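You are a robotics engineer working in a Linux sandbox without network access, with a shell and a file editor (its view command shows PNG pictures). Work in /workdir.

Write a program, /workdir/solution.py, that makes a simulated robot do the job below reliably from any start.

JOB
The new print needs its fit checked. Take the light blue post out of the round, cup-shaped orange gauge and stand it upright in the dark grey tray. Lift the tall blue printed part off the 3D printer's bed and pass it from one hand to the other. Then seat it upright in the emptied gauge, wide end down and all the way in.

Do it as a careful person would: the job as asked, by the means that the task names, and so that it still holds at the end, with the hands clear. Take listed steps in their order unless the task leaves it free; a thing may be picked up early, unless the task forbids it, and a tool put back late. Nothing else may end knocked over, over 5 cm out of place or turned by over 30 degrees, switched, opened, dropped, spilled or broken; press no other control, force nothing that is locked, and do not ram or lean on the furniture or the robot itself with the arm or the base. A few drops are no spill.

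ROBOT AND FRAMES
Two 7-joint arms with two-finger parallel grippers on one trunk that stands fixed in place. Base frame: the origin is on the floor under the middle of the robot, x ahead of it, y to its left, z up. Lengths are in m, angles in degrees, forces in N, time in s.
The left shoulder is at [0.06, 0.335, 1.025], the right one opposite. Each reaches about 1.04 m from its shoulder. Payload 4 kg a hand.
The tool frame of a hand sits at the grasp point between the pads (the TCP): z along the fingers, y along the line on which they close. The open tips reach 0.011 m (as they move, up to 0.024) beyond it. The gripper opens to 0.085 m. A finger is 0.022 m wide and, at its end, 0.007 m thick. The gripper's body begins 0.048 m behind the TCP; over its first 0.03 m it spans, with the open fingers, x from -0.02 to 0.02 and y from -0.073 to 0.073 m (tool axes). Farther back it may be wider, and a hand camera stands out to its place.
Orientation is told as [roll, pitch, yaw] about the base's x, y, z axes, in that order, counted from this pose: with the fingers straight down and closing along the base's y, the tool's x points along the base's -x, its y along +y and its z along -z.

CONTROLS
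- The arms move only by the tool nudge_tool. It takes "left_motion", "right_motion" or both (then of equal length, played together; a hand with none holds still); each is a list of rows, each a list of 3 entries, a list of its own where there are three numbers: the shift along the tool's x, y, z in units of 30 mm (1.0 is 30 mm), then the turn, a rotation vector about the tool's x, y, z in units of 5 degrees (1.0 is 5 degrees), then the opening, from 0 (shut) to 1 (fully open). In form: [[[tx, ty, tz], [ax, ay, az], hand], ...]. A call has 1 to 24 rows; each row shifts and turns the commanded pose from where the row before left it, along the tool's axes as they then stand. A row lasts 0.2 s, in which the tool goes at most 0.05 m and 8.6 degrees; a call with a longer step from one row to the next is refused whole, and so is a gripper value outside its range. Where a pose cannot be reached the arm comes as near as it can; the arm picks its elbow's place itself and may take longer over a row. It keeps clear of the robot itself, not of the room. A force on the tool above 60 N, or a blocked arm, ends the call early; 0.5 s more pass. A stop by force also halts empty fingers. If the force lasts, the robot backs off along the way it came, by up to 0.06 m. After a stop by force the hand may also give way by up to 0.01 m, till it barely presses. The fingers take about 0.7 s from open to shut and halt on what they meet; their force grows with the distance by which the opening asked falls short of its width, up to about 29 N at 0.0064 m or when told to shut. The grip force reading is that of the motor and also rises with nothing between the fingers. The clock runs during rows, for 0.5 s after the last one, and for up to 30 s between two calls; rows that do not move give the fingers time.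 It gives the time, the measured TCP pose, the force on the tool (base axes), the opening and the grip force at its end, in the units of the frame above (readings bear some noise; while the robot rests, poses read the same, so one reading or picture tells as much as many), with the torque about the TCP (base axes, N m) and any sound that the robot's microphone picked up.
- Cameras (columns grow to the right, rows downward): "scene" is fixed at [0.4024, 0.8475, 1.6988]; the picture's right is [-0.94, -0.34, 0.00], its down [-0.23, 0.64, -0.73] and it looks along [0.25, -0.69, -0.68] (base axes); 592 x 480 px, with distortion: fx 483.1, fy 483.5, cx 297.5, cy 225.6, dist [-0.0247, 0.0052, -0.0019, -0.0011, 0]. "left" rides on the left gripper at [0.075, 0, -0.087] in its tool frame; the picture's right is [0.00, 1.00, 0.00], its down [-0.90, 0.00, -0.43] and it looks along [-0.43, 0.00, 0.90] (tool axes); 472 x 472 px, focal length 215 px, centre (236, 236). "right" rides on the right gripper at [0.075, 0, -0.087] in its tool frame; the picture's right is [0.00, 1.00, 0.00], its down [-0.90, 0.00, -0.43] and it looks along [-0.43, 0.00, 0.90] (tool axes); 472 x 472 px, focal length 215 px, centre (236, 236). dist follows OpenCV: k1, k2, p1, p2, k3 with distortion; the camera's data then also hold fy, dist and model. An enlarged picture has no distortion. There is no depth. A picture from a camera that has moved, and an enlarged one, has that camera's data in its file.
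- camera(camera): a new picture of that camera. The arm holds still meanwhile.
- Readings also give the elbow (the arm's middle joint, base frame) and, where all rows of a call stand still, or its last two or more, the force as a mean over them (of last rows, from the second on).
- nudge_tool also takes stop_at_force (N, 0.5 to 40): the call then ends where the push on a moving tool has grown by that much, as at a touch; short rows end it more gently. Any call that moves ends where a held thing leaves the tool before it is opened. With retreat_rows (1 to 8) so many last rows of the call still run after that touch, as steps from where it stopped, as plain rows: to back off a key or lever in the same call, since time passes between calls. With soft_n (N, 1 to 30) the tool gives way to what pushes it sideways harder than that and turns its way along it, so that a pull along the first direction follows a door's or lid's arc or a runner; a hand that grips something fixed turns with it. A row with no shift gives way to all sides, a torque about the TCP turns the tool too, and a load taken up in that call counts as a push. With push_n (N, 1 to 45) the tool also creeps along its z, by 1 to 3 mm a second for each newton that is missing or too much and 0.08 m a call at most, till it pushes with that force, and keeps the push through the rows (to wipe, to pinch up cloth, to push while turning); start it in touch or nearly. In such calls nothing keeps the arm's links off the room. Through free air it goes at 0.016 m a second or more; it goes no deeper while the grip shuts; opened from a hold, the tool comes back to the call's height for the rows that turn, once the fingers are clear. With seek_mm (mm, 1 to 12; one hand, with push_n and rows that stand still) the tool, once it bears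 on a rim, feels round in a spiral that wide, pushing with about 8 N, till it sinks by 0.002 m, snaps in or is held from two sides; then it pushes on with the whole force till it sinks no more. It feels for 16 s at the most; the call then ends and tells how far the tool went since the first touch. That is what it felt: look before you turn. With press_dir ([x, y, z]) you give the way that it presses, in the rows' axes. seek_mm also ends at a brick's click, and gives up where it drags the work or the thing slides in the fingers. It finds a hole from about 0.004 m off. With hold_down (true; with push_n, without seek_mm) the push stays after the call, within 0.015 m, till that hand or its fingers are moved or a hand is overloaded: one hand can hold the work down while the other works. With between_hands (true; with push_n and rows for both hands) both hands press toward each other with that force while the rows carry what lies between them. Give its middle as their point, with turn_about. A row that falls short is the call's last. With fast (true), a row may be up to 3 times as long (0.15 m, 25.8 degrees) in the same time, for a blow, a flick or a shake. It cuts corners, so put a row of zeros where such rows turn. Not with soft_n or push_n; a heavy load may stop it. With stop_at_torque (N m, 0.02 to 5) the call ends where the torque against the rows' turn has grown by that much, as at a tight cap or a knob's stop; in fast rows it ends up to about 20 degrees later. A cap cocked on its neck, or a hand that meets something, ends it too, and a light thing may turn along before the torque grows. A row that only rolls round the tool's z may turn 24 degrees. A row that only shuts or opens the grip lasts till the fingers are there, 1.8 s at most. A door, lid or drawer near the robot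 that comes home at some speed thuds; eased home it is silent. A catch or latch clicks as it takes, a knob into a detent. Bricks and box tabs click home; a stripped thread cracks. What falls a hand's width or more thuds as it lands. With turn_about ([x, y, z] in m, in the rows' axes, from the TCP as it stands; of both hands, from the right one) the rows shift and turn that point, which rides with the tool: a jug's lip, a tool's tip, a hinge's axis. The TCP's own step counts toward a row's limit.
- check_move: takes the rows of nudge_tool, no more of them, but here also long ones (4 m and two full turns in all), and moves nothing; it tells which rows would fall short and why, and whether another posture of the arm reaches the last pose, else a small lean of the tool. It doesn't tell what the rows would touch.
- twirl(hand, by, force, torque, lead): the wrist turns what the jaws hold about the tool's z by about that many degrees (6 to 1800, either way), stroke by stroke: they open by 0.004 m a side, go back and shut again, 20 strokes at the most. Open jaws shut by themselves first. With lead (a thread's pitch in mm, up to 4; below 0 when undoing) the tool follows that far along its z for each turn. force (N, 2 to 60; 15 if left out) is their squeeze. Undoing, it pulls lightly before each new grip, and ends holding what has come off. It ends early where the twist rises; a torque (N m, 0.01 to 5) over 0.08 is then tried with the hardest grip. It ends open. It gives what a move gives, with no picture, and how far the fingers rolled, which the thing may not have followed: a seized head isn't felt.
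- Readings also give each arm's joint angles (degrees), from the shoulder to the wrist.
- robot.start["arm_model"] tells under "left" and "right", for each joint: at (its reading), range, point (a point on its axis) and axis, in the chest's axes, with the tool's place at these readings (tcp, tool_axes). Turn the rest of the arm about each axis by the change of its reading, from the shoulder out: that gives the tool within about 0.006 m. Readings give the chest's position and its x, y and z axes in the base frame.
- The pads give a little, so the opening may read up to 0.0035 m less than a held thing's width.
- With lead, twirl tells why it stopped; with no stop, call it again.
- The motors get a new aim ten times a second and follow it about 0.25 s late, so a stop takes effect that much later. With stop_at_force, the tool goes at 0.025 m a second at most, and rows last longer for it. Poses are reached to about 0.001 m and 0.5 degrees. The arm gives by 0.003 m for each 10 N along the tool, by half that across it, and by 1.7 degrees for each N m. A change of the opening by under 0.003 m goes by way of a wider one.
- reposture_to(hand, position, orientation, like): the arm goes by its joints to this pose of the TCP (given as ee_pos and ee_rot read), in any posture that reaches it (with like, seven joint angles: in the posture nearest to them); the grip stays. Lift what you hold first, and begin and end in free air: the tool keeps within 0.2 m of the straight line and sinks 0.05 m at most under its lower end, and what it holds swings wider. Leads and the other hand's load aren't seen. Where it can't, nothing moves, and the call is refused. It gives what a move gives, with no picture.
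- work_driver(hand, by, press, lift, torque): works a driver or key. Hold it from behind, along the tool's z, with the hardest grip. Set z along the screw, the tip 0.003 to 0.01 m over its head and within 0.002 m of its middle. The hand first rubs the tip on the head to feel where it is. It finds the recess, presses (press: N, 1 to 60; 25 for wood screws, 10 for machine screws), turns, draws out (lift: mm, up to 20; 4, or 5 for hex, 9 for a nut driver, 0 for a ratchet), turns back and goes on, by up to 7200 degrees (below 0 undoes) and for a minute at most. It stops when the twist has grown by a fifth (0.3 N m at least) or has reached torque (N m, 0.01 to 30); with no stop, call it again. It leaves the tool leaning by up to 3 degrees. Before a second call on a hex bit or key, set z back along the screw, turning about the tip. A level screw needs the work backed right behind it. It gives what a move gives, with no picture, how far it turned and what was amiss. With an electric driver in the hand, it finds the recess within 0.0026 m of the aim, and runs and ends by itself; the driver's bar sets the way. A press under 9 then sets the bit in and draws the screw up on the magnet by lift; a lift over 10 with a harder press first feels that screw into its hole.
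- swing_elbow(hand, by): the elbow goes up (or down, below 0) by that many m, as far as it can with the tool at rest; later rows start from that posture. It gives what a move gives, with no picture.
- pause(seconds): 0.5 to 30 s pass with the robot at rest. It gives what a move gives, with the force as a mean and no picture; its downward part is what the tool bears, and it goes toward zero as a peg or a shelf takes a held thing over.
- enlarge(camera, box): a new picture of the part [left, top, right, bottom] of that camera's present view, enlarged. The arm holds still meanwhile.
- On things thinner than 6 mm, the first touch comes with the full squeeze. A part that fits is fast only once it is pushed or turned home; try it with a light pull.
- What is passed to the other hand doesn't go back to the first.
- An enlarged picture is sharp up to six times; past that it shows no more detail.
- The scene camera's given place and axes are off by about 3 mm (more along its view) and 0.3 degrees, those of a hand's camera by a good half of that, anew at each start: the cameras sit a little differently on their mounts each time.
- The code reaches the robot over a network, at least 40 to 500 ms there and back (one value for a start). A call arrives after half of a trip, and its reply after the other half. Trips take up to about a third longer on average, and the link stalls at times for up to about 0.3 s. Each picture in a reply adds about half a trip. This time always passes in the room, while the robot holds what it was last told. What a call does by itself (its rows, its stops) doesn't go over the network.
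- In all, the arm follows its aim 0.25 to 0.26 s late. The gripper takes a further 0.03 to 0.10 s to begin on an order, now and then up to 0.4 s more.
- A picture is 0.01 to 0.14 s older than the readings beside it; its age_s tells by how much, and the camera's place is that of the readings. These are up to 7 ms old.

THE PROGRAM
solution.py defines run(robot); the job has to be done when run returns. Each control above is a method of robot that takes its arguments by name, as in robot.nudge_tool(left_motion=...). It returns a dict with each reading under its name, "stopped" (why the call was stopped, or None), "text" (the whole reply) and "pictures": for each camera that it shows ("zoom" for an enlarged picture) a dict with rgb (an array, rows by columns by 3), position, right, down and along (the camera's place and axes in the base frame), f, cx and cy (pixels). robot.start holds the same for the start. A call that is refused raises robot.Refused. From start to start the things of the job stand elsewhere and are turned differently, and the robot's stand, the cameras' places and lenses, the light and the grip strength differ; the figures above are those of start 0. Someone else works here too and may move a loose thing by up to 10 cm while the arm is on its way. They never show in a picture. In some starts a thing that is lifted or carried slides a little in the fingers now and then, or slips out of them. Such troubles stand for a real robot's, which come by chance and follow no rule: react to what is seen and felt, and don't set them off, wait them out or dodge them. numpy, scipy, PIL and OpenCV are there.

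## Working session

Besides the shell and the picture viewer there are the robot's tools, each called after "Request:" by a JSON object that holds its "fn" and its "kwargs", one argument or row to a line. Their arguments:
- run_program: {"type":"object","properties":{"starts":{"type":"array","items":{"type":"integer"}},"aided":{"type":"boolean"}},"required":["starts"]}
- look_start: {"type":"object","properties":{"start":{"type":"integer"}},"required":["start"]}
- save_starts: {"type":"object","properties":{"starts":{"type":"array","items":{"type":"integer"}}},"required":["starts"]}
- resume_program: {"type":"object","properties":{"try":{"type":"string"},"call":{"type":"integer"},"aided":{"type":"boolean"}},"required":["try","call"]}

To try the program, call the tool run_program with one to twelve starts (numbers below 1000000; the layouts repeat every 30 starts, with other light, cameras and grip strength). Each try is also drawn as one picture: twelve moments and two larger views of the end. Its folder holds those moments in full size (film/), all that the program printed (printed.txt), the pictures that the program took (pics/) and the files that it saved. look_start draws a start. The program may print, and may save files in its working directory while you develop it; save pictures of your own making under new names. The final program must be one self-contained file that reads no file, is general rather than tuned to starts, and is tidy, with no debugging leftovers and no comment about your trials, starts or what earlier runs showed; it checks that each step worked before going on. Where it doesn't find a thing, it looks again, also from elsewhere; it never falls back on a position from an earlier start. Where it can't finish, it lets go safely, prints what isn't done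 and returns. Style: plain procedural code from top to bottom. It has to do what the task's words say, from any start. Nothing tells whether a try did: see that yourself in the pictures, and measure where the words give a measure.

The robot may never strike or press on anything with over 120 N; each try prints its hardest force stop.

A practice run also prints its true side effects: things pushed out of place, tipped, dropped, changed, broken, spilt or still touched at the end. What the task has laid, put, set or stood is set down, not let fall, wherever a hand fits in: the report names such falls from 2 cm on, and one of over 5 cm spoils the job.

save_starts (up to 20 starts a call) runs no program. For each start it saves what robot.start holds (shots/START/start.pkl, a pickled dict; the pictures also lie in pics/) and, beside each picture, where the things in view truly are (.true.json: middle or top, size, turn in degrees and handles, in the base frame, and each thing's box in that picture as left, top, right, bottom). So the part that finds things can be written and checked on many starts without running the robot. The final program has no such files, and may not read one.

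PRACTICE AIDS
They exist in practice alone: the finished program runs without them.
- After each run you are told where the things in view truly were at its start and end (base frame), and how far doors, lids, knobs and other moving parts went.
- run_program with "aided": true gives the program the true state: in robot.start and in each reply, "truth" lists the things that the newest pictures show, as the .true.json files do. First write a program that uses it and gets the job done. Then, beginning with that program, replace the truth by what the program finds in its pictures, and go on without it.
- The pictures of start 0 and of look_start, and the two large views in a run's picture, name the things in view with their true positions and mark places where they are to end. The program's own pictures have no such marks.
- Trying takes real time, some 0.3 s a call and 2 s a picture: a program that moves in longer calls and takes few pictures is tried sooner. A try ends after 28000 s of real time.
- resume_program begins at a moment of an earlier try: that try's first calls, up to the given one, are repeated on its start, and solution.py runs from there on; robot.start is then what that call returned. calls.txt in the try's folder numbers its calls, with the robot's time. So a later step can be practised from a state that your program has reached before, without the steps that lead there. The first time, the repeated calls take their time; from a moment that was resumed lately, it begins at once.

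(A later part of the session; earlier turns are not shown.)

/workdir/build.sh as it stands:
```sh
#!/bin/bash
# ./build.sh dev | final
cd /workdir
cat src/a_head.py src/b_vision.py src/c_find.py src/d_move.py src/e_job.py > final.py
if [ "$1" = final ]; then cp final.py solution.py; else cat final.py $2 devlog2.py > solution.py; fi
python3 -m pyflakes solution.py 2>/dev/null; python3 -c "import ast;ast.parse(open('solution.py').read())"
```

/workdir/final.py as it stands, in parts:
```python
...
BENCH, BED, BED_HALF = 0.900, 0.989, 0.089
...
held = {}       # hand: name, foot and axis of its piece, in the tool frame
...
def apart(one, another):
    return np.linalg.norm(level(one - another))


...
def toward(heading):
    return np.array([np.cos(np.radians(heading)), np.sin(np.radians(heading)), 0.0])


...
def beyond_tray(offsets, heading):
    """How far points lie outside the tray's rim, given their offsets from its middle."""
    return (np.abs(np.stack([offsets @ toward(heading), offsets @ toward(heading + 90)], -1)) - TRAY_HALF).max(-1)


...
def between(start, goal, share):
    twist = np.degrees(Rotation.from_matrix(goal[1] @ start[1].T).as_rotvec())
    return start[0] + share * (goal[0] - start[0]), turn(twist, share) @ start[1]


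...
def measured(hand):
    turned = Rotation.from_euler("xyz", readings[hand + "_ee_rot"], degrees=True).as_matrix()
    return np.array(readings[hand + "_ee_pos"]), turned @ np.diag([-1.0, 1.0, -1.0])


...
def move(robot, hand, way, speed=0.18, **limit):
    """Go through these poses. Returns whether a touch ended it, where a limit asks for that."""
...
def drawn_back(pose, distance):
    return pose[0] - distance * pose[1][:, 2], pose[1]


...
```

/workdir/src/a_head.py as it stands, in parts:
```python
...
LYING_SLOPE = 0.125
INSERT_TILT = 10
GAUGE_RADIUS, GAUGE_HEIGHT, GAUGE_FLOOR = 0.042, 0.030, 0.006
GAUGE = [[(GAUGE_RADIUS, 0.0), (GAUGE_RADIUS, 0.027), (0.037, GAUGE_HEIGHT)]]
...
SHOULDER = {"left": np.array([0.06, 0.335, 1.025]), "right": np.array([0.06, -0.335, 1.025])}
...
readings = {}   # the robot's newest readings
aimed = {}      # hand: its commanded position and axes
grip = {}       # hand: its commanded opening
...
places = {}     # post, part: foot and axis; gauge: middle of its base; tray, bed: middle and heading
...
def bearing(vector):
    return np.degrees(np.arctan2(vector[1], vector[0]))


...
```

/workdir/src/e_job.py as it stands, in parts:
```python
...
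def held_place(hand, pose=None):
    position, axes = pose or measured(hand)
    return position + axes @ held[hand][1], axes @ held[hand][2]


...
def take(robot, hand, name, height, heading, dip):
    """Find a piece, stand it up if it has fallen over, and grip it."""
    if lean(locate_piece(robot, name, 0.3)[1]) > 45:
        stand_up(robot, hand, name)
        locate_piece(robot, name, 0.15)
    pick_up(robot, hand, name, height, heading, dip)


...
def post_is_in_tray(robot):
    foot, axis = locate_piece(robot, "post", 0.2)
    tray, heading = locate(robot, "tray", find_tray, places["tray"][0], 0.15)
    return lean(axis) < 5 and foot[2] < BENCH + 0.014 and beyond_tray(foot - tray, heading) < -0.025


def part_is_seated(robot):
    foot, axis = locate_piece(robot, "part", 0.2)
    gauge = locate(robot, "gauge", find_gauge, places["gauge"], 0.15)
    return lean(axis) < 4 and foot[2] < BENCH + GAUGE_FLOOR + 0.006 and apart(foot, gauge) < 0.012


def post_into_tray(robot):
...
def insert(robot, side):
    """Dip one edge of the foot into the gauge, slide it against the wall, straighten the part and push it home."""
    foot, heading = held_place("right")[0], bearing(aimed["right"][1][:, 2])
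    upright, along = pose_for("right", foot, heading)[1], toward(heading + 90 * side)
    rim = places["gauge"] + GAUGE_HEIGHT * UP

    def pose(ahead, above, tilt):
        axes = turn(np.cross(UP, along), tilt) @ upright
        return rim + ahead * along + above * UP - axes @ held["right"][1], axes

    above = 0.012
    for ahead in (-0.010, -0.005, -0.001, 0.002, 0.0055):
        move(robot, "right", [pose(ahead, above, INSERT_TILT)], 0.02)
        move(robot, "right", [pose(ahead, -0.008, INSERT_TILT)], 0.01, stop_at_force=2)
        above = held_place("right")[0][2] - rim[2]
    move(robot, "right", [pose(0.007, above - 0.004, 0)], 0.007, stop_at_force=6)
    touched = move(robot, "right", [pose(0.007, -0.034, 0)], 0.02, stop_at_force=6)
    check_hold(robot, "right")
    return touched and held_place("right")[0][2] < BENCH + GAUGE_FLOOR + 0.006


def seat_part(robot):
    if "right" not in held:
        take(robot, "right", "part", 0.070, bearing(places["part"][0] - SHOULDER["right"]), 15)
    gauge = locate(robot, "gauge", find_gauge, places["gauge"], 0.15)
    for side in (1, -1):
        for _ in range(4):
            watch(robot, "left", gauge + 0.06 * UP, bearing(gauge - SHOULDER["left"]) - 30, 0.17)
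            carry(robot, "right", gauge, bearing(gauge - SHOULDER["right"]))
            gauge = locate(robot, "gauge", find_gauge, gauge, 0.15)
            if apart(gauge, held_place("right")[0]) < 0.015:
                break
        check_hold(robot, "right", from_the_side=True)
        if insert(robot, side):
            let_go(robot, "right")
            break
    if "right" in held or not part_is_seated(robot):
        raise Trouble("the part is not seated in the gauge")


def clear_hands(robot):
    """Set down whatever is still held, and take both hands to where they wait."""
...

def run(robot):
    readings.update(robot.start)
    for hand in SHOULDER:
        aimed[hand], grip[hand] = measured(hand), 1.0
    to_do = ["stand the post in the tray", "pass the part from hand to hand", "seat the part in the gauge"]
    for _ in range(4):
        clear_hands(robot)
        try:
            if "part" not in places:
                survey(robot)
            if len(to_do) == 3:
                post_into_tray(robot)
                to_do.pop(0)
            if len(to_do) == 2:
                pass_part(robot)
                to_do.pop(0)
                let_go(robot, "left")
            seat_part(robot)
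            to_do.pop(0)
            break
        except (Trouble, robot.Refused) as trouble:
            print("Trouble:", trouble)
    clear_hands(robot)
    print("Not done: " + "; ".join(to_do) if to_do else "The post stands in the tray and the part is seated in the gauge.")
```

```bash
cd /workdir && python3 - <<'E'
s=open('src/e_job.py').read()
a=s.index('def run(robot):')
s=s[:a]+'''def check_the_end(robot):
    """With the hands out of the way, see that both pieces are still where they belong, and mend it if not."""
    clear_hands(robot)
    if not post_is_in_tray(robot):
        post_into_tray(robot)
    if not part_is_seated(robot):
        seat_part(robot)


def run(robot):
    readings.update(robot.start)
    for hand in SHOULDER:
        aimed[hand], grip[hand] = measured(hand), 1.0
    to_do = [(survey, "find the things"),
             (post_into_tray, "stand the post in the tray"),
             (pass_part, "pass the part from hand to hand"),
             (seat_part, "seat the part in the gauge"),
             (check_the_end, "make sure that both pieces are in place")]
    clear_hands(robot)
    failures = 0
    while to_do and failures < 4:
        step, words = to_do[0]
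        try:
            step(robot)
            to_do, failures = to_do[1:], 0
        except (Trouble, robot.Refused) as trouble:
            print(f"Trying to {words}: {trouble}")
            failures += 1
            clear_hands(robot)
    clear_hands(robot)
    if to_do:
        print("Not done: " + "; ".join(words for _, words in to_do))
    else:
        print("The post stands in the tray and the part is seated in the gauge.")
'''
s=s.replace('''    if "right" not in held:
        take(robot, "right", "part", 0.070, bearing(places["part"][0] - SHOULDER["right"]), 15)
''','''    if "right" in held:
        move(robot, "left", [drawn_back(aimed["left"], 0.10)], 0.1)
    else:
        take(robot, "right", "part", 0.070, bearing(places["part"][0] - SHOULDER["right"]), 15)
''')
s=s.replace('INSERT_TILT','10')
open('src/e_job.py','w').write(s)
s=open('src/a_head.py').read().replace('INSERT_TILT = 10\n','');open('src/a_head.py','w').write(s)
E
./build.sh dev
```

```text
(no output)
```

Request:
{"fn": "run_program", "kwargs": {
  "starts": [33,35,36,39,40,41,42,46,47,49,50,51],
  "aided": true
}}

```text
start 33: the program ran to its end; ended at 209 s after 169 calls; force stops 0; side effects: none; picture: runs/015_start33/film.png
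truly, at the start (base frame, m): light blue printed post middle [0.569, 0.216, 0.975], turned 45.0 degrees; finished parts tray middle [0.645, 0.478, 0.914], turned -27.0 degrees; blue printed part middle [0.917, 0.021, 1.058], turned 45.0 degrees; orange flange gauge middle [0.569, 0.216, 0.915], turned 45.0 degrees; near touch panel middle [0.294, 0.579, 0.919], turned 49.0 degrees; laptop middle [0.598, -0.26, 0.91], turned 45.0 degrees
truly, at the end (base frame, m): light blue printed post middle [0.642, 0.481, 0.973], turned 82.0 degrees; finished parts tray middle [0.645, 0.478, 0.914], turned -27.0 degrees; blue printed part middle [0.563, 0.219, 0.975], turned 12.0 degrees; orange flange gauge middle [0.563, 0.219, 0.915], turned 45.0 degrees; laptop middle [0.598, -0.26, 0.91], turned 45.0 degrees; rubber stamp middle [0.3, -0.378, 0.939], turned 45.0 degrees; near touch panel middle [0.294, 0.579, 0.919], turned 49.0 degrees
truly, parts that move: print bed slides from 0 (shut) to 170 (open) mm: 0 at the start, 0 to 0 on the way, 0 at the end; left airtight box clip turns from 0 (shut) to 95 (open) degrees: 0 at the start, 0 to 0 on the way, 0 at the end; right airtight box clip turns from 0 (shut) to 95 (open) degrees: 0 at the start, 0 to 0 on the way, 0 at the end; gantry cable chain slides from 0 (shut) to 85 (open) mm: 0 at the start, 0 to 0.1 on the way, 0.1 at the end; print head slides from 0 (shut) to 110 (open) mm: 0 at the start, 0 to 0 on the way, 0 at the end; printer gantry slides from 0 (shut) to 168 (open) mm: 0 at the start, 0 to 0.1 on the way, 0.1 at the end; bed cable chain slides from 0 (shut) to 85 (open) mm: 0 at the start, 0 to 0 on the way, 0 at the end; head cable chain slides from 0 (shut) to 55 (open) mm: 0 at the start, 0 to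 0 on the way, 0 at the end
[169] The post stands in the tray and the part is seated in the gauge.

start 35: the program ran to its end; ended at 225 s after 173 calls; force stops 0; side effects: none; picture: runs/015_start35/film.png
truly, at the start (base frame, m): light blue printed post middle [0.603, 0.25, 0.975], turned 45.0 degrees; finished parts tray middle [0.913, 0.504, 0.914], turned 56.0 degrees; blue printed part middle [0.917, 0.021, 1.058], turned 45.0 degrees; orange flange gauge middle [0.603, 0.249, 0.915], turned 45.0 degrees; near touch panel middle [0.294, 0.579, 0.919], turned 49.0 degrees; laptop middle [0.598, -0.26, 0.91], turned 45.0 degrees; rubber stamp middle [0.3, -0.378, 0.939], turned 45.0 degrees
truly, at the end (base frame, m): light blue printed post middle [0.905, 0.501, 0.973], turned 74.0 degrees; finished parts tray middle [0.913, 0.504, 0.914], turned 56.0 degrees; blue printed part middle [0.6, 0.256, 0.975], turned 12.0 degrees; orange flange gauge middle [0.6, 0.256, 0.915], turned 46.0 degrees; laptop middle [0.598, -0.26, 0.91], turned 45.0 degrees; rubber stamp middle [0.3, -0.378, 0.939], turned 45.0 degrees; near touch panel middle [0.294, 0.579, 0.919], turned 49.0 degrees
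truly, parts that move: print bed slides from 0 (shut) to 170 (open) mm: 0 at the start, 0 to 0 on the way, -0 at the end; bed cable chain slides from 0 (shut) to 85 (open) mm: 0 at the start, 0 to 0 on the way, -0 at the end; gantry cable chain slides from 0 (shut) to 85 (open) mm: 0 at the start, 0 to 0.1 on the way, 0.1 at the end; left airtight box clip turns from 0 (shut) to 95 (open) degrees: 0 at the start, 0 to 0 on the way, 0 at the end; print head slides from 0 (shut) to 110 (open) mm: 0 at the start, 0 to 0 on the way, 0 at the end; printer gantry slides from 0 (shut) to 168 (open) mm: 0 at the start, 0 to 0.2 on the way, 0.2 at the end; head cable chain slides from 0 (shut) to 55 (open) mm: 0 at the start, 0 to 0 on the way, 0 at the end; near touch panel stop button slides from 0 (shut) to 5 (open) mm: -0 at the start, -0 to -0 on the way, -0 at the end
[173] The post stands in the tray and the part is seated in the gauge.

start 36: the program ran to its end; ended at 191 s after 156 calls; force stops 0; side effects: none; picture: runs/015_start36/film.png
truly, at the start (base frame, m): light blue printed post middle [0.72, 0.269, 0.975], turned 45.0 degrees; finished parts tray middle [0.803, 0.445, 0.914], turned -92.0 degrees; blue printed part middle [0.917, 0.021, 1.058], turned 45.0 degrees; orange flange gauge middle [0.721, 0.269, 0.915], turned 45.0 degrees; laptop middle [0.598, -0.26, 0.91], turned 45.0 degrees; rubber stamp middle [0.3, -0.378, 0.939], turned 45.0 degrees
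truly, at the end (base frame, m): light blue printed post middle [0.804, 0.45, 0.973], turned 69.0 degrees; finished parts tray middle [0.803, 0.445, 0.914], turned -92.0 degrees; blue printed part middle [0.717, 0.275, 0.975], turned 7.0 degrees; orange flange gauge middle [0.717, 0.275, 0.915], turned 46.0 degrees; laptop middle [0.598, -0.26, 0.91], turned 45.0 degrees; rubber stamp middle [0.3, -0.378, 0.939], turned 45.0 degrees; near touch panel middle [0.294, 0.579, 0.919], turned 49.0 degrees
truly, parts that move: print bed slides from 0 (shut) to 170 (open) mm: 0 at the start, 0 to 0 on the way, 0 at the end; gantry cable chain slides from 0 (shut) to 85 (open) mm: 0 at the start, 0 to 0.1 on the way, 0.1 at the end; bed cable chain slides from 0 (shut) to 85 (open) mm: 0 at the start, 0 to 0 on the way, 0 at the end; print head slides from 0 (shut) to 110 (open) mm: 0 at the start, 0 to 0 on the way, 0 at the end; left airtight box clip turns from 0 (shut) to 95 (open) degrees: 0 at the start, 0 to 0 on the way, 0 at the end; printer gantry slides from 0 (shut) to 168 (open) mm: 0 at the start, 0 to 0.1 on the way, 0.1 at the end; head cable chain slides from 0 (shut) to 55 (open) mm: 0 at the start, 0 to 0 on the way, 0 at the end
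[156] The post stands in the tray and the part is seated in the gauge.

start 39: the program ran to its end; ended at 152 s after 173 calls; force stops 0; side effects: none; picture: runs/015_start39/film.png
truly, at the start (base frame, m): light blue printed post middle [0.631, 0.277, 0.975], turned 45.0 degrees; finished parts tray middle [0.852, 0.491, 0.914], turned -85.0 degrees; blue printed part middle [0.952, 0.056, 1.058], turned 45.0 degrees; orange flange gauge middle [0.631, 0.277, 0.915], turned 45.0 degrees; rubber stamp middle [0.336, -0.343, 0.939], turned 45.0 degrees; laptop middle [0.633, -0.225, 0.91], turned 45.0 degrees
truly, at the end (base frame, m): light blue printed post middle [0.855, 0.492, 0.973], turned 73.0 degrees; finished parts tray middle [0.852, 0.491, 0.914], turned -85.0 degrees; blue printed part middle [0.626, 0.283, 0.975], turned 13.0 degrees; orange flange gauge middle [0.627, 0.283, 0.915], turned 45.0 degrees; laptop middle [0.633, -0.225, 0.91], turned 45.0 degrees; rubber stamp middle [0.336, -0.343, 0.939], turned 45.0 degrees; job card middle [0.445, -0.431, 0.901], turned 135.0 degrees
truly, parts that move: print bed slides from 0 (shut) to 170 (open) mm: 0 at the start, 0 to 0 on the way, 0 at the end; bed cable chain slides from 0 (shut) to 85 (open) mm: 0 at the start, 0 to 0 on the way, 0 at the end; gantry cable chain slides from 0 (shut) to 85 (open) mm: 0 at the start, 0 to 0 on the way, 0 at the end; left airtight box clip turns from 0 (shut) to 95 (open) degrees: 0 at the start, 0 to 0 on the way, 0 at the end; print head slides from 0 (shut) to 110 (open) mm: 0 at the start, 0 to 0 on the way, 0 at the end; printer gantry slides from 0 (shut) to 168 (open) mm: 0 at the start, 0 to 0.1 on the way, 0.1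 at the end; head cable chain slides from 0 (shut) to 55 (open) mm: 0 at the start, 0 to 0 on the way, 0 at the end; near touch panel stop button slides from 0 (shut) to 5 (open) mm: -0 at the start, -0 to -0 on the way, -0 at the end
[173] The post stands in the tray and the part is seated in the gauge.

start 40: the program ran to its end; ended at 198 s after 160 calls; force stops 0; side effects: none; picture: runs/015_start40/film.png
truly, at the start (base frame, m): light blue printed post middle [0.64, 0.286, 0.975], turned 45.0 degrees; finished parts tray middle [0.738, 0.45, 0.914], turned 54.0 degrees; blue printed part middle [0.917, 0.021, 1.058], turned 45.0 degrees; orange flange gauge middle [0.64, 0.286, 0.915], turned 45.0 degrees; laptop middle [0.598, -0.26, 0.91], turned 45.0 degrees; near touch panel middle [0.294, 0.579, 0.919], turned 49.0 degrees
truly, at the end (base frame, m): light blue printed post middle [0.744, 0.46, 0.973], turned 71.0 degrees; finished parts tray middle [0.738, 0.45, 0.914], turned 54.0 degrees; blue printed part middle [0.634, 0.291, 0.975], turned 13.0 degrees; orange flange gauge middle [0.635, 0.291, 0.915], turned 45.0 degrees; laptop middle [0.598, -0.26, 0.91], turned 45.0 degrees; rubber stamp middle [0.3, -0.378, 0.939], turned 45.0 degrees; near touch panel middle [0.294, 0.579, 0.919], turned 49.0 degrees
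truly, parts that move: print bed slides from 0 (shut) to 170 (open) mm: 0 at the start, 0 to 0 on the way, 0 at the end; bed cable chain slides from 0 (shut) to 85 (open) mm: 0 at the start, 0 to 0 on the way, 0 at the end; gantry cable chain slides from 0 (shut) to 85 (open) mm: 0 at the start, 0 to 0.1 on the way, 0.1 at the end; left airtight box clip turns from 0 (shut) to 95 (open) degrees: 0 at the start, 0 to 0 on the way, 0 at the end; print head slides from 0 (shut) to 110 (open) mm: 0 at the start, 0 to 0 on the way, 0 at the end; printer gantry slides from 0 (shut) to 168 (open) mm: 0 at the start, 0 to 0.1 on the way, 0.1 at the end; head cable chain slides from 0 (shut) to 55 (open) mm: 0 at the start, 0 to 0 on the way, 0 at the end
[160] The post stands in the tray and the part is seated in the gauge.

start 41: the program ran to its end; ended at 205 s after 162 calls; force stops 0; side effects: none; picture: runs/015_start41/film.png
truly, at the start (base frame, m): light blue printed post middle [0.621, 0.267, 0.975], turned 45.0 degrees; finished parts tray middle [0.729, 0.408, 0.914], turned -179.0 degrees; blue printed part middle [0.917, 0.021, 1.058], turned 45.0 degrees; orange flange gauge middle [0.621, 0.267, 0.915], turned 45.0 degrees; near touch panel middle [0.294, 0.579, 0.919], turned 49.0 degrees; laptop middle [0.598, -0.26, 0.91], turned 45.0 degrees; rubber stamp middle [0.3, -0.378, 0.939], turned 45.0 degrees
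truly, at the end (base frame, m): light blue printed post middle [0.73, 0.41, 0.973], turned 68.0 degrees; finished parts tray middle [0.729, 0.408, 0.914], turned -179.0 degrees; blue printed part middle [0.616, 0.269, 0.975], turned 14.0 degrees; orange flange gauge middle [0.617, 0.269, 0.915], turned 44.0 degrees; laptop middle [0.598, -0.26, 0.91], turned 45.0 degrees; rubber stamp middle [0.3, -0.378, 0.939], turned 45.0 degrees; near touch panel middle [0.294, 0.579, 0.919], turned 49.0 degrees
truly, parts that move: print bed slides from 0 (shut) to 170 (open) mm: 0 at the start, 0 to 0 on the way, 0 at the end; gantry cable chain slides from 0 (shut) to 85 (open) mm: 0 at the start, 0 to 0.1 on the way, 0.1 at the end; bed cable chain slides from 0 (shut) to 85 (open) mm: 0 at the start, 0 to 0 on the way, 0 at the end; left airtight box clip turns from 0 (shut) to 95 (open) degrees: 0 at the start, 0 to 0 on the way, 0 at the end; print head slides from 0 (shut) to 110 (open) mm: 0 at the start, 0 to 0 on the way, 0 at the end; printer gantry slides from 0 (shut) to 168 (open) mm: 0 at the start, 0 to 0.2 on the way, 0.2 at the end; head cable chain slides from 0 (shut) to 55 (open) mm: 0 at the start, 0 to 0 on the way, 0 at the end
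[162] The post stands in the tray and the part is seated in the gauge.

start 42: the program ran to its end; ended at 138 s after 169 calls; force stops 0; side effects: none; picture: runs/015_start42/film.png
truly, at the start (base frame, m): light blue printed post middle [0.625, 0.272, 0.975], turned 45.0 degrees; finished parts tray middle [0.839, 0.424, 0.914], turned 45.0 degrees; blue printed part middle [0.952, 0.056, 1.058], turned 45.0 degrees; orange flange gauge middle [0.625, 0.271, 0.915], turned 45.0 degrees; rubber stamp middle [0.336, -0.343, 0.939], turned 45.0 degrees; laptop middle [0.633, -0.225, 0.91], turned 45.0 degrees; near touch panel middle [0.329, 0.615, 0.919], turned 49.0 degrees
truly, at the end (base frame, m): light blue printed post middle [0.838, 0.425, 0.973], turned 68.0 degrees; finished parts tray middle [0.839, 0.424, 0.914], turned 45.0 degrees; blue printed part middle [0.619, 0.274, 0.975], turned 12.0 degrees; orange flange gauge middle [0.619, 0.274, 0.915], turned 45.0 degrees; laptop middle [0.633, -0.225, 0.91], turned 45.0 degrees; rubber stamp middle [0.336, -0.343, 0.939], turned 45.0 degrees; job card middle [0.445, -0.431, 0.901], turned 135.0 degrees; near touch panel middle [0.329, 0.615, 0.919], turned 49.0 degrees
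truly, parts that move: print bed slides from 0 (shut) to 170 (open) mm: 0 at the start, 0 to 0 on the way, 0 at the end; gantry cable chain slides from 0 (shut) to 85 (open) mm: 0 at the start, 0 to 0 on the way, 0 at the end; bed cable chain slides from 0 (shut) to 85 (open) mm: 0 at the start, 0 to 0 on the way, 0 at the end; left airtight box clip turns from 0 (shut) to 95 (open) degrees: 0 at the start, 0 to 0 on the way, 0 at the end; print head slides from 0 (shut) to 110 (open) mm: 0 at the start, 0 to 0 on the way, 0 at the end; printer gantry slides from 0 (shut) to 168 (open) mm: 0 at the start, 0 to 0.1 on the way, 0.1 at the end; head cable chain slides from 0 (shut) to 55 (open) mm: 0 at the start, 0 to 0 on the way, 0 at the end
[169] The post stands in the tray and the part is seated in the gauge.

start 46: the program ran to its end; ended at 146 s after 173 calls; force stops 0; side effects: none; picture: runs/015_start46/film.png
truly, at the start (base frame, m): light blue printed post middle [0.534, 0.252, 0.975], turned 45.0 degrees; finished parts tray middle [0.797, 0.49, 0.914], turned 122.0 degrees; blue printed part middle [0.882, 0.056, 1.058], turned 45.0 degrees; orange flange gauge middle [0.535, 0.252, 0.915], turned 45.0 degrees; laptop middle [0.562, -0.225, 0.91], turned 45.0 degrees; near touch panel middle [0.259, 0.615, 0.919], turned 49.0 degrees; rubber stamp middle [0.265, -0.343, 0.939], turned 45.0 degrees
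truly, at the end (base frame, m): light blue printed post middle [0.794, 0.486, 0.973], turned 71.0 degrees; finished parts tray middle [0.797, 0.49, 0.914], turned 122.0 degrees; blue printed part middle [0.529, 0.257, 0.975], turned 18.0 degrees; orange flange gauge middle [0.529, 0.257, 0.915], turned 45.0 degrees; laptop middle [0.562, -0.225, 0.91], turned 45.0 degrees; rubber stamp middle [0.265, -0.343, 0.939], turned 45.0 degrees; laptop lid middle [0.715, -0.378, 1.026], turned to 128.1 degrees (shut 0.0, open 135.0); job card middle [0.375, -0.431, 0.901], turned 135.0 degrees
truly, parts that move: laptop lid turns from 0 (shut) to 135 (open) degrees: 128.1 at the start, 128.1 to 128.1 on the way, 128.1 at the end; print bed slides from 0 (shut) to 170 (open) mm: 0 at the start, 0 to 0 on the way, 0 at the end; left airtight box clip turns from 0 (shut) to 95 (open) degrees: 0 at the start, 0 to 0 on the way, 0 at the end; gantry cable chain slides from 0 (shut) to 85 (open) mm: 0 at the start, 0 to 0 on the way, 0 at the end; bed cable chain slides from 0 (shut) to 85 (open) mm: 0 at the start, 0 to 0 on the way, 0 at the end; right airtight box clip turns from 0 (shut) to 95 (open) degrees: 0 at the start, 0 to 0 on the way, 0 at the end; print head slides from 0 (shut) to 110 (open) mm: 0 at the start, 0 to 0 on the way, 0 at the end; printer gantry slides from 0 (shut) to 168 (open) mm: 0 at the start, 0 to 0.1 on the way, 0.1 at the end
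[173] The post stands in the tray and the part is seated in the gauge.

start 47: the program ran to its end; ended at 159 s after 193 calls; force stops 0; side effects: none; picture: runs/015_start47/film.png
truly, at the start (base frame, m): light blue printed post middle [0.594, 0.24, 0.975], turned 45.0 degrees; finished parts tray middle [0.681, 0.544, 0.914], turned 175.0 degrees; blue printed part middle [0.917, 0.021, 1.058], turned 45.0 degrees; orange flange gauge middle [0.594, 0.24, 0.915], turned 45.0 degrees; near touch panel middle [0.294, 0.579, 0.919], turned 49.0 degrees; laptop middle [0.598, -0.26, 0.91], turned 45.0 degrees; rubber stamp middle [0.3, -0.378, 0.939], turned 45.0 degrees; near touch panel stop button middle [0.314, 0.703, 0.951], slid to -0.0 (shut 0.0, open 0.005)
truly, at the end (base frame, m): light blue printed post middle [0.68, 0.551, 0.973], turned 79.0 degrees; finished parts tray middle [0.681, 0.544, 0.914], turned 175.0 degrees; blue printed part middle [0.588, 0.246, 0.975], turned 19.0 degrees; orange flange gauge middle [0.588, 0.245, 0.915], turned 44.0 degrees; laptop middle [0.598, -0.26, 0.91], turned 45.0 degrees; rubber stamp middle [0.3, -0.378, 0.939], turned 45.0 degrees; near touch panel middle [0.294, 0.579, 0.919], turned 49.0 degrees
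truly, parts that move: near touch panel stop button slides from 0 (shut) to 5 (open) mm: -0 at the start, -0 to -0 on the way, -0 at the end; print bed slides from 0 (shut) to 170 (open) mm: 0 at the start, 0 to 0 on the way, 0 at the end; bed cable chain slides from 0 (shut) to 85 (open) mm: 0 at the start, 0 to 0 on the way, 0 at the end; left airtight box clip turns from 0 (shut) to 95 (open) degrees: 0 at the start, 0 to 0 on the way, 0 at the end; right airtight box clip turns from 0 (shut) to 95 (open) degrees: 0 at the start, 0 to 0 on the way, 0 at the end; far touch panel stop button slides from 0 (shut) to 5 (open) mm: -0 at the start, -0 to -0 on the way, -0 at the end; gantry cable chain slides from 0 (shut) to 85 (open) mm: 0 at the start, 0 to 0.1 on the way, 0.1 at the end; print head slides from 0 (shut) to 110 (open) mm: 0 at the start, 0 to 0 on the way, 0 at the end
[79] Trying to pass the part from hand to hand: the part has slid to the tips of the left fingers
[193] The post stands in the tray and the part is seated in the gauge.

start 49: the program ran to its end; ended at 187 s after 180 calls; force stops 0; side effects: none; picture: runs/015_start49/film.png
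truly, at the start (base frame, m): light blue printed post middle [0.655, 0.23, 0.975], turned 45.0 degrees; finished parts tray middle [0.691, 0.535, 0.914], turned 67.0 degrees; blue printed part middle [0.988, 0.021, 1.058], turned 45.0 degrees; orange flange gauge middle [0.655, 0.23, 0.915], turned 45.0 degrees; near touch panel middle [0.365, 0.579, 0.919], turned 49.0 degrees; rubber stamp middle [0.371, -0.378, 0.939], turned 45.0 degrees; laptop middle [0.668, -0.26, 0.91], turned 45.0 degrees
truly, at the end (base frame, m): light blue printed post middle [0.693, 0.542, 0.973], turned 80.0 degrees; finished parts tray middle [0.691, 0.535, 0.914], turned 67.0 degrees; blue printed part middle [0.652, 0.24, 0.975], turned 13.0 degrees; orange flange gauge middle [0.652, 0.24, 0.915], turned 45.0 degrees; laptop middle [0.668, -0.26, 0.91], turned 45.0 degrees; rubber stamp middle [0.371, -0.378, 0.939], turned 45.0 degrees; near touch panel middle [0.365, 0.579, 0.919], turned 49.0 degrees
truly, parts that move: print bed slides from 0 (shut) to 170 (open) mm: 0 at the start, 0 to 0 on the way, 0 at the end; left airtight box clip turns from 0 (shut) to 95 (open) degrees: 0 at the start, 0 to 0 on the way, 0 at the end; near touch panel stop button slides from 0 (shut) to 5 (open) mm: -0 at the start, -0 to -0 on the way, -0 at the end; right airtight box clip turns from 0 (shut) to 95 (open) degrees: 0 at the start, 0 to 0 on the way, 0 at the end; far touch panel stop button slides from 0 (shut) to 5 (open) mm: -0 at the start, -0 to -0 on the way, -0 at the end; gantry cable chain slides from 0 (shut) to 85 (open) mm: 0 at the start, 0 to 0.1 on the way, 0.1 at the end; print head slides from 0 (shut) to 110 (open) mm: 0 at the start, 0 to 0 on the way,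 0 at the end; printer gantry slides from 0 (shut) to 168 (open) mm: 0 at the start, 0 to 0.1 on the way, 0.1 at the end
[180] The post stands in the tray and the part is seated in the gauge.

start 50: the program ran to its end; ended at 142 s after 167 calls; force stops 0; side effects: none; picture: runs/015_start50/film.png
truly, at the start (base frame, m): light blue printed post middle [0.596, 0.172, 0.975], turned 45.0 degrees; finished parts tray middle [0.745, 0.289, 0.914], turned 65.0 degrees; blue printed part middle [0.952, -0.015, 1.058], turned 45.0 degrees; orange flange gauge middle [0.596, 0.172, 0.915], turned 45.0 degrees; near touch panel middle [0.329, 0.544, 0.919], turned 49.0 degrees
truly, at the end (base frame, m): light blue printed post middle [0.741, 0.292, 0.973], turned 68.0 degrees; finished parts tray middle [0.745, 0.289, 0.914], turned 65.0 degrees; blue printed part middle [0.592, 0.175, 0.975], turned 9.0 degrees; orange flange gauge middle [0.592, 0.175, 0.915], turned 44.0 degrees; laptop middle [0.633, -0.296, 0.91], turned 45.0 degrees; near touch panel middle [0.329, 0.544, 0.919], turned 49.0 degrees; rubber stamp middle [0.336, -0.414, 0.939], turned 45.0 degrees
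truly, parts that move: print bed slides from 0 (shut) to 170 (open) mm: 0 at the start, 0 to 0 on the way, 0 at the end; left airtight box clip turns from 0 (shut) to 95 (open) degrees: 0 at the start, 0 to 0 on the way, 0 at the end; gantry cable chain slides from 0 (shut) to 85 (open) mm: 0 at the start, 0 to 0 on the way, 0 at the end; bed cable chain slides from 0 (shut) to 85 (open) mm: 0 at the start, 0 to 0 on the way, 0 at the end; print head slides from 0 (shut) to 110 (open) mm: 0 at the start, 0 to 0 on the way, 0 at the end; printer gantry slides from 0 (shut) to 168 (open) mm: 0 at the start, 0 to 0.1 on the way, 0.1 at the end; head cable chain slides from 0 (shut) to 55 (open) mm: 0 at the start, 0 to 0 on the way, 0 at the end; near touch panel stop button slides from 0 (shut) to 5 (open) mm: -0 at the start, -0 to -0 on the way, -0 at the end
[167] The post stands in the tray and the part is seated in the gauge.

start 51: the program ran to its end; ended at 200 s after 162 calls; force stops 0; side effects: none; picture: runs/015_start51/film.png
truly, at the start (base frame, m): light blue printed post middle [0.686, 0.262, 0.975], turned 45.0 degrees; finished parts tray middle [0.781, 0.497, 0.914], turned -68.0 degrees; blue printed part middle [0.988, 0.021, 1.058], turned 45.0 degrees; orange flange gauge middle [0.687, 0.262, 0.915], turned 45.0 degrees; laptop middle [0.668, -0.26, 0.91], turned 45.0 degrees; near touch panel middle [0.365, 0.579, 0.919], turned 49.0 degrees; rubber stamp middle [0.371, -0.378, 0.939], turned 45.0 degrees
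truly, at the end (base frame, m): light blue printed post middle [0.778, 0.498, 0.973], turned 74.0 degrees; finished parts tray middle [0.781, 0.497, 0.914], turned -68.0 degrees; blue printed part middle [0.68, 0.266, 0.975], turned 9.0 degrees; orange flange gauge middle [0.681, 0.266, 0.915], turned 44.0 degrees; laptop middle [0.668, -0.26, 0.91], turned 45.0 degrees; rubber stamp middle [0.371, -0.378, 0.939], turned 45.0 degrees; near touch panel middle [0.365, 0.579, 0.919], turned 49.0 degrees
truly, parts that move: print bed slides from 0 (shut) to 170 (open) mm: 0 at the start, 0 to 0 on the way, 0 at the end; bed cable chain slides from 0 (shut) to 85 (open) mm: 0 at the start, 0 to 0 on the way, 0 at the end; gantry cable chain slides from 0 (shut) to 85 (open) mm: 0 at the start, 0 to 0.1 on the way, 0.1 at the end; left airtight box clip turns from 0 (shut) to 95 (open) degrees: 0 at the start, 0 to 0 on the way, 0 at the end; near touch panel stop button slides from 0 (shut) to 5 (open) mm: -0 at the start, -0 to -0 on the way, -0 at the end; print head slides from 0 (shut) to 110 (open) mm: 0 at the start, 0 to 0 on the way, 0 at the end; printer gantry slides from 0 (shut) to 168 (open) mm: 0 at the start, 0 to 0.1 on the way, 0.1 at the end; head cable chain slides from 0 (shut) to 55 (open) mm: 0 at the start, 0 to 0 on the way, 0 at the end
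[162] The post stands in the tray and the part is seated in the gauge.
```

```bash
cd /workdir; python3 summ.py runs/015_*; python3 trace.py runs/015_start47 62 112
```

```text
015_start33 t=199 pics=98 F=3 qmargin=15 ins=1 post[-4  1] gauge moved 7 OK
015_start35 t=214 pics=100 F=4 qmargin=16 ins=1 post[-7  5] gauge moved 8 OK
015_start36 t=181 pics=91 F=4 qmargin=17 ins=1 post[-5  1] gauge moved 7 OK
015_start39 t=147 pics=100 F=3 qmargin=17 ins=1 post[-1  3] gauge moved 7 OK
015_start40 t=188 pics=93 F=4 qmargin=17 ins=1 post[12  1] gauge moved 7 OK
015_start41 t=194 pics=94 F=5 qmargin=17 ins=1 post[-1 -2] gauge moved 4 OK
015_start42 t=134 pics=98 F=5 qmargin=17 ins=1 post[0 1] gauge moved 7 OK
015_start46 t=141 pics=100 F=4 qmargin=13 ins=1 post[-2  5] gauge moved 8 OK
      27 post slid 21 l tilt1
015_start47 t=154 pics=110 F=5 qmargin=17 ins=1 post[ 2 -7] gauge moved 8 OK
      27 post slid 28 l tilt0
      78 part slid 29 l tilt0
      79 "Trying to pass the part from hand to hand: the part has slid to the tips of the left fingers"
015_start49 t=179 pics=104 F=4 qmargin=17 ins=1 post[7 1] gauge moved 10 OK
      50 post slid 4 l tilt0
015_start50 t=138 pics=97 F=3 qmargin=17 ins=1 post[1 5] gauge moved 5 OK
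015_start51 t=190 pics=94 F=4 qmargin=17 ins=1 post[-2 -2] gauge moved 7 OK
       part~[1,0,1]/0v0
64 take>pick_up>go_to_best l [816,85,1110] o 85 F [0,0,0] q [18,38,13,91,40,-38,-38]   
       part~[2,-1,-1]/0v0
66 pass_part>take>pick_up l [869,53,1098] o 85 F [-1,0,1] q    
       part~[1,-1,-1]/0v0
68 take>pick_up>close_on l [920,25,1089] o 85 F [0,1,1] q    
70 pick_up>close_on>set_fingers l [920,24,1090] o 31 F [0,-1,0] q    
       left:h=101~[0,0,-1]/0v0
       gauge~[-1,2]
       post~[-2,2,0]/0v0
78 pass_part>carry>shift l [919,23,1120] o 31 F [0,1,-1] q    
   SAID Trying to pass the part from hand to hand: the part has slid to the tips of the left fingers
       left:h=130~[0,0,1]/0v0
80 clear_hands>set_down>touch_down l [919,24,1118] o 31 F [0,0,0] q  stopped in row 3 (left hand): the force on the tool changed   
       part~[0,0,-1]/0v0
81 clear_hands>let_go>set_fingers l [919,24,1118] o 85 F [0,0,0] q    
82 clear_hands>let_go l [836,73,1135] o 85 F [0,0,0] q    
84 clear_hands>go_to_rest l [467,269,1173] o 85 F [0,0,0] q [-1,-18,12,126,121,-35,-102]   
       part~[1,1,1]/0v0
89 take>pick_up>go_to_best l [824,88,1106] o 85 F [0,0,0] q [19,39,14,90,40,-38,-39]   
       part~[1,-1,-1]/0v0
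91 pass_part>take>pick_up l [874,55,1096] o 85 F [0,0,0] q    
       part~[1,-1,-1]/0v0
93 take>pick_up>close_on l [923,27,1086] o 85 F [0,-1,0] q    
95 pick_up>close_on>set_fingers l [923,27,1086] o 31 F [0,0,1] q    
       left:h=98~[0,0,-1]/0v0
       gauge~[-1,2]
       post~[-2,1,0]/0v0
103 pass_part>carry>shift l [923,26,1117] o 31 F [0,0,-1] q    
       left:h=97~[0,0,-1]/0v0
105 pass_part>carry>shift l [896,51,1117] o 31 F [1,0,-1] q    
       left:h=96~[0,0,2]/0v0
107 pass_part>carry>shift l [871,78,1118] o 31 F [0,0,0] q    
       left:h=97~[0,-1,2]/0v0
109 pass_part>carry>shift l [846,105,1118] o 31 F [0,0,0] q    
       left:h=96~[1,-1,1]/0v0
111 pass_part>carry>shift l [821,130,1117] o 31 F [0,0,0] q    
end t 154.2 {'post': ([0.68, 0.551, 0.973], 0), 'tray': ([0.681, 0.544, 0.914], 0), 'part': ([0.588, 0.246, 0.975], 0), 'gauge': ([0.588, 0.245, 0.915], 0)}
```

```bash
cd /workdir && cat > x_slip.py <<'E'

import sys as _s
_move=move;_fired={};_rng=[]
KEYS=[('left','post'),('left','part'),('right','part')]
def _risky(key,foot):
    g=apart(foot,places['gauge'])
    if key==('left','post'):
        b=beyond_tray(foot-places['tray'][0],places['tray'][1])
        return (.02<g<.06 or abs(b)<.02)*.17
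    if key==('left','part'):
        d=(foot-places['bed'][0])@toward(places['bed'][1])
        return (d>.08 and foot[2]>BENCH+.08)*.07
    return (.02<g<.055)*.25
def move(robot,hand,way,speed=.18,**limit):
    if not _rng: _rng.append(np.random.default_rng(int(1e4*abs(robot.start['left_ee_pos'][0]+7*robot.start['right_ee_pos'][1]))))
    if hand in held and _s._getframe(1).f_code.co_name=='shift':
        key=(hand,held[hand][0])
        if key in KEYS and key not in _fired:
            for share in np.linspace(0,1,8)[1:]:
                pose=between(aimed[hand],way[-1],share)
                if _rng[0].random()<_risky(key,held_place(hand,pose)[0]):
                    _fired[key]=1;_move(robot,hand,[pose],speed)
                    z=[0,0,0]
                    readings.update(robot.nudge_tool(**{hand+'_motion':[[z,z,.42]]*2}))
                    readings.update(robot.nudge_tool(**{hand+'_motion':[[z,z,0]]*2}))
                    break
    return _move(robot,hand,way,speed,**limit)
E
./build.sh dev x_slip.py
```

```text
(no output)
```

Request:
{"fn": "run_program", "kwargs": {
  "starts": [33,36,40,46,50,51],
  "aided": true
}}

```text
start 33: the program ran to its end; ended at 220 s after 179 calls; force stops 0; side effects: none; picture: runs/016_start33/film.png
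truly, at the start (base frame, m): light blue printed post middle [0.569, 0.216, 0.975], turned 45.0 degrees; finished parts tray middle [0.645, 0.478, 0.914], turned -27.0 degrees; blue printed part middle [0.917, 0.021, 1.058], turned 45.0 degrees; orange flange gauge middle [0.569, 0.216, 0.915], turned 45.0 degrees; near touch panel middle [0.294, 0.579, 0.919], turned 49.0 degrees; laptop middle [0.598, -0.26, 0.91], turned 45.0 degrees
truly, at the end (base frame, m): light blue printed post middle [0.644, 0.48, 0.973], turned 80.0 degrees; finished parts tray middle [0.645, 0.478, 0.914], turned -27.0 degrees; blue printed part middle [0.565, 0.22, 0.975], turned 13.0 degrees; orange flange gauge middle [0.565, 0.22, 0.915], turned 45.0 degrees; laptop middle [0.598, -0.26, 0.91], turned 45.0 degrees; rubber stamp middle [0.3, -0.378, 0.939], turned 45.0 degrees; near touch panel middle [0.294, 0.579, 0.919], turned 49.0 degrees
truly, parts that move: print bed slides from 0 (shut) to 170 (open) mm: 0 at the start, 0 to 0 on the way, 0 at the end; left airtight box clip turns from 0 (shut) to 95 (open) degrees: 0 at the start, 0 to 0 on the way, 0 at the end; gantry cable chain slides from 0 (shut) to 85 (open) mm: 0 at the start, 0 to 0.1 on the way, 0.1 at the end; print head slides from 0 (shut) to 110 (open) mm: 0 at the start, 0 to 0 on the way, 0 at the end; printer gantry slides from 0 (shut) to 168 (open) mm: 0 at the start, 0 to 0.1 on the way, 0.1 at the end; head cable chain slides from 0 (shut) to 55 (open) mm: 0 at the start, 0 to 0 on the way, 0 at the end
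[179] The post stands in the tray and the part is seated in the gauge.

start 36: the program ran to its end; ended at 233 s after 190 calls; force stops 0; side effects: none; picture: runs/016_start36/film.png
truly, at the start (base frame, m): light blue printed post middle [0.72, 0.269, 0.975], turned 45.0 degrees; finished parts tray middle [0.803, 0.445, 0.914], turned -92.0 degrees; blue printed part middle [0.917, 0.021, 1.058], turned 45.0 degrees; orange flange gauge middle [0.721, 0.269, 0.915], turned 45.0 degrees; laptop middle [0.598, -0.26, 0.91], turned 45.0 degrees; rubber stamp middle [0.3, -0.378, 0.939], turned 45.0 degrees
truly, at the end (base frame, m): light blue printed post middle [0.806, 0.45, 0.973], turned 70.0 degrees; finished parts tray middle [0.803, 0.445, 0.914], turned -92.0 degrees; blue printed part middle [0.714, 0.275, 0.975], turned -3.0 degrees; orange flange gauge middle [0.714, 0.275, 0.915], turned 44.0 degrees; laptop middle [0.598, -0.26, 0.91], turned 45.0 degrees; rubber stamp middle [0.3, -0.378, 0.939], turned 45.0 degrees; near touch panel middle [0.294, 0.579, 0.919], turned 49.0 degrees
truly, parts that move: print bed slides from 0 (shut) to 170 (open) mm: 0 at the start, 0 to 0 on the way, -0 at the end; gantry cable chain slides from 0 (shut) to 85 (open) mm: 0 at the start, 0 to 0.1 on the way, 0.1 at the end; bed cable chain slides from 0 (shut) to 85 (open) mm: 0 at the start, 0 to 0 on the way, -0 at the end; print head slides from 0 (shut) to 110 (open) mm: 0 at the start, 0 to 0 on the way, 0 at the end; left airtight box clip turns from 0 (shut) to 95 (open) degrees: 0 at the start, 0 to 0 on the way, 0 at the end; printer gantry slides from 0 (shut) to 168 (open) mm: 0 at the start, 0 to 0.1 on the way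, 0.1 at the end; head cable chain slides from 0 (shut) to 55 (open) mm: 0 at the start, 0 to 0 on the way, 0 at the end
[88] Trying to pass the part from hand to hand: the part slipped out of the left hand
[190] The post stands in the tray and the part is seated in the gauge.

start 40: the program ran to its end; ended at 207 s after 170 calls; force stops 0; side effects: none; picture: runs/016_start40/film.png
truly, at the start (base frame, m): light blue printed post middle [0.64, 0.286, 0.975], turned 45.0 degrees; finished parts tray middle [0.738, 0.45, 0.914], turned 54.0 degrees; blue printed part middle [0.917, 0.021, 1.058], turned 45.0 degrees; orange flange gauge middle [0.64, 0.286, 0.915], turned 45.0 degrees; laptop middle [0.598, -0.26, 0.91], turned 45.0 degrees; near touch panel middle [0.294, 0.579, 0.919], turned 49.0 degrees
truly, at the end (base frame, m): light blue printed post middle [0.747, 0.459, 0.973], turned 75.0 degrees; finished parts tray middle [0.738, 0.45, 0.914], turned 54.0 degrees; blue printed part middle [0.635, 0.292, 0.975], turned 14.0 degrees; orange flange gauge middle [0.635, 0.292, 0.915], turned 45.0 degrees; laptop middle [0.598, -0.26, 0.91], turned 45.0 degrees; rubber stamp middle [0.3, -0.378, 0.939], turned 45.0 degrees; near touch panel middle [0.294, 0.579, 0.919], turned 49.0 degrees
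truly, parts that move: print bed slides from 0 (shut) to 170 (open) mm: 0 at the start, 0 to 0 on the way, 0 at the end; bed cable chain slides from 0 (shut) to 85 (open) mm: 0 at the start, 0 to 0 on the way, 0 at the end; gantry cable chain slides from 0 (shut) to 85 (open) mm: 0 at the start, 0 to 0.1 on the way, 0.1 at the end; left airtight box clip turns from 0 (shut) to 95 (open) degrees: 0 at the start, 0 to 0 on the way, 0 at the end; print head slides from 0 (shut) to 110 (open) mm: 0 at the start, 0 to 0 on the way, 0 at the end; printer gantry slides from 0 (shut) to 168 (open) mm: 0 at the start, 0 to 0.1 on the way, 0.1 at the end; head cable chain slides from 0 (shut) to 55 (open) mm: 0 at the start, 0 to 0 on the way, 0 at the end
[170] The post stands in the tray and the part is seated in the gauge.

start 46: the program ran to its end; ended at 174 s after 211 calls; force stops 0; side effects: none; picture: runs/016_start46/film.png
truly, at the start (base frame, m): light blue printed post middle [0.534, 0.252, 0.975], turned 45.0 degrees; finished parts tray middle [0.797, 0.49, 0.914], turned 122.0 degrees; blue printed part middle [0.882, 0.056, 1.058], turned 45.0 degrees; orange flange gauge middle [0.535, 0.252, 0.915], turned 45.0 degrees; laptop middle [0.562, -0.225, 0.91], turned 45.0 degrees; near touch panel middle [0.259, 0.615, 0.919], turned 49.0 degrees; rubber stamp middle [0.265, -0.343, 0.939], turned 45.0 degrees
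truly, at the end (base frame, m): light blue printed post middle [0.794, 0.488, 0.973], turned 74.0 degrees; finished parts tray middle [0.797, 0.49, 0.914], turned 122.0 degrees; blue printed part middle [0.529, 0.254, 0.975], turned -19.0 degrees; orange flange gauge middle [0.529, 0.254, 0.915], turned 44.0 degrees; laptop middle [0.562, -0.225, 0.91], turned 45.0 degrees; rubber stamp middle [0.265, -0.343, 0.939], turned 45.0 degrees; laptop lid middle [0.715, -0.378, 1.026], turned to 128.1 degrees (shut 0.0, open 135.0); job card middle [0.375, -0.431, 0.901], turned 135.0 degrees
truly, parts that move: laptop lid turns from 0 (shut) to 135 (open) degrees: 128.1 at the start, 128.1 to 128.1 on the way, 128.1 at the end; print bed slides from 0 (shut) to 170 (open) mm: 0 at the start, 0 to 0.2 on the way, 0.2 at the end; left airtight box clip turns from 0 (shut) to 95 (open) degrees: 0 at the start, 0 to 0 on the way, 0 at the end; gantry cable chain slides from 0 (shut) to 85 (open) mm: 0 at the start, 0 to 0 on the way, 0 at the end; bed cable chain slides from 0 (shut) to 85 (open) mm: 0 at the start, 0 to 0.1 on the way, 0.1 at the end; print head slides from 0 (shut) to 110 (open) mm: 0 at the start, 0 to 0 on the way, 0 at the end; printer gantry slides from 0 (shut) to 168 (open) mm: 0 at the start, 0 to 0.1 on the way, 0.1 at the end; head cable chain slides from 0 (shut) to 55 (open) mm: 0 at the start, 0 to 0 on the way, 0 at the end
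[92] Trying to pass the part from hand to hand: the part slipped out of the left hand
[211] The post stands in the tray and the part is seated in the gauge.

start 50: the program ran to its end; ended at 206 s after 236 calls; force stops 0; side effects: none; picture: runs/016_start50/film.png
truly, at the start (base frame, m): light blue printed post middle [0.596, 0.172, 0.975], turned 45.0 degrees; finished parts tray middle [0.745, 0.289, 0.914], turned 65.0 degrees; blue printed part middle [0.952, -0.015, 1.058], turned 45.0 degrees; orange flange gauge middle [0.596, 0.172, 0.915], turned 45.0 degrees; near touch panel middle [0.329, 0.544, 0.919], turned 49.0 degrees
truly, at the end (base frame, m): light blue printed post middle [0.74, 0.292, 0.973], turned 75.0 degrees; finished parts tray middle [0.745, 0.289, 0.914], turned 65.0 degrees; blue printed part middle [0.592, 0.177, 0.975], turned 19.0 degrees; orange flange gauge middle [0.593, 0.177, 0.915], turned 45.0 degrees; laptop middle [0.633, -0.296, 0.91], turned 45.0 degrees; near touch panel middle [0.329, 0.544, 0.919], turned 49.0 degrees; rubber stamp middle [0.336, -0.414, 0.939], turned 45.0 degrees
truly, parts that move: print bed slides from 0 (shut) to 170 (open) mm: 0 at the start, 0 to 0.5 on the way, 0.5 at the end; left airtight box clip turns from 0 (shut) to 95 (open) degrees: 0 at the start, 0 to 0 on the way, 0 at the end; gantry cable chain slides from 0 (shut) to 85 (open) mm: 0 at the start, 0 to 0 on the way, 0 at the end; bed cable chain slides from 0 (shut) to 85 (open) mm: 0 at the start, 0 to 0.2 on the way, 0.2 at the end; print head slides from 0 (shut) to 110 (open) mm: 0 at the start, 0 to 0 on the way, 0 at the end; printer gantry slides from 0 (shut) to 168 (open)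 mm: 0 at the start, 0 to 0.1 on the way, 0.1 at the end; head cable chain slides from 0 (shut) to 55 (open) mm: 0 at the start, 0 to 0 on the way, 0 at the end; near touch panel stop button slides from 0 (shut) to 5 (open) mm: -0 at the start, -0 to -0 on the way, -0 at the end
[88] Trying to pass the part from hand to hand: the part slipped out of the left hand
[156] Trying to seat the part in the gauge: the gauge is nowhere to be seen
[236] The post stands in the tray and the part is seated in the gauge.

start 51: the program ran to its end; ended at 279 s after 211 calls; force stops 0; side effects: none; picture: runs/016_start51/film.png
truly, at the start (base frame, m): light blue printed post middle [0.686, 0.262, 0.975], turned 45.0 degrees; finished parts tray middle [0.781, 0.497, 0.914], turned -68.0 degrees; blue printed part middle [0.988, 0.021, 1.058], turned 45.0 degrees; orange flange gauge middle [0.687, 0.262, 0.915], turned 45.0 degrees; laptop middle [0.668, -0.26, 0.91], turned 45.0 degrees; near touch panel middle [0.365, 0.579, 0.919], turned 49.0 degrees; rubber stamp middle [0.371, -0.378, 0.939], turned 45.0 degrees
truly, at the end (base frame, m): light blue printed post middle [0.781, 0.497, 0.973], turned 74.0 degrees; finished parts tray middle [0.781, 0.497, 0.914], turned -68.0 degrees; blue printed part middle [0.682, 0.266, 0.975], turned -111.0 degrees; orange flange gauge middle [0.682, 0.266, 0.915], turned 44.0 degrees; laptop middle [0.668, -0.26, 0.91], turned 45.0 degrees; rubber stamp middle [0.371, -0.378, 0.939], turned 45.0 degrees; near touch panel middle [0.365, 0.579, 0.919], turned 49.0 degrees
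truly, parts that move: print bed slides from 0 (shut) to 170 (open) mm: 0 at the start, 0 to 0.3 on the way, 0.3 at the end; bed cable chain slides from 0 (shut) to 85 (open) mm: 0 at the start, 0 to 0.2 on the way, 0.2 at the end; gantry cable chain slides from 0 (shut) to 85 (open) mm: 0 at the start, 0 to 0.1 on the way, 0.1 at the end; left airtight box clip turns from 0 (shut) to 95 (open) degrees: 0 at the start, 0 to 0 on the way, 0 at the end; near touch panel stop button slides from 0 (shut) to 5 (open) mm: -0 at the start, -0 to -0 on the way, -0 at the end; print head slides from 0 (shut) to 110 (open) mm: 0 at the start, 0 to 0 on the way, 0 at the end; printer gantry slides from 0 (shut) to 168 (open) mm: 0 at the start, 0 to 0.2 on the way, 0.2 at the end; head cable chain slides from 0 (shut) to 55 (open) mm: 0 at the start, 0 to 0 on the way, 0 at the end
[88] Trying to pass the part from hand to hand: the part slipped out of the left hand
[211] The post stands in the tray and the part is seated in the gauge.
```

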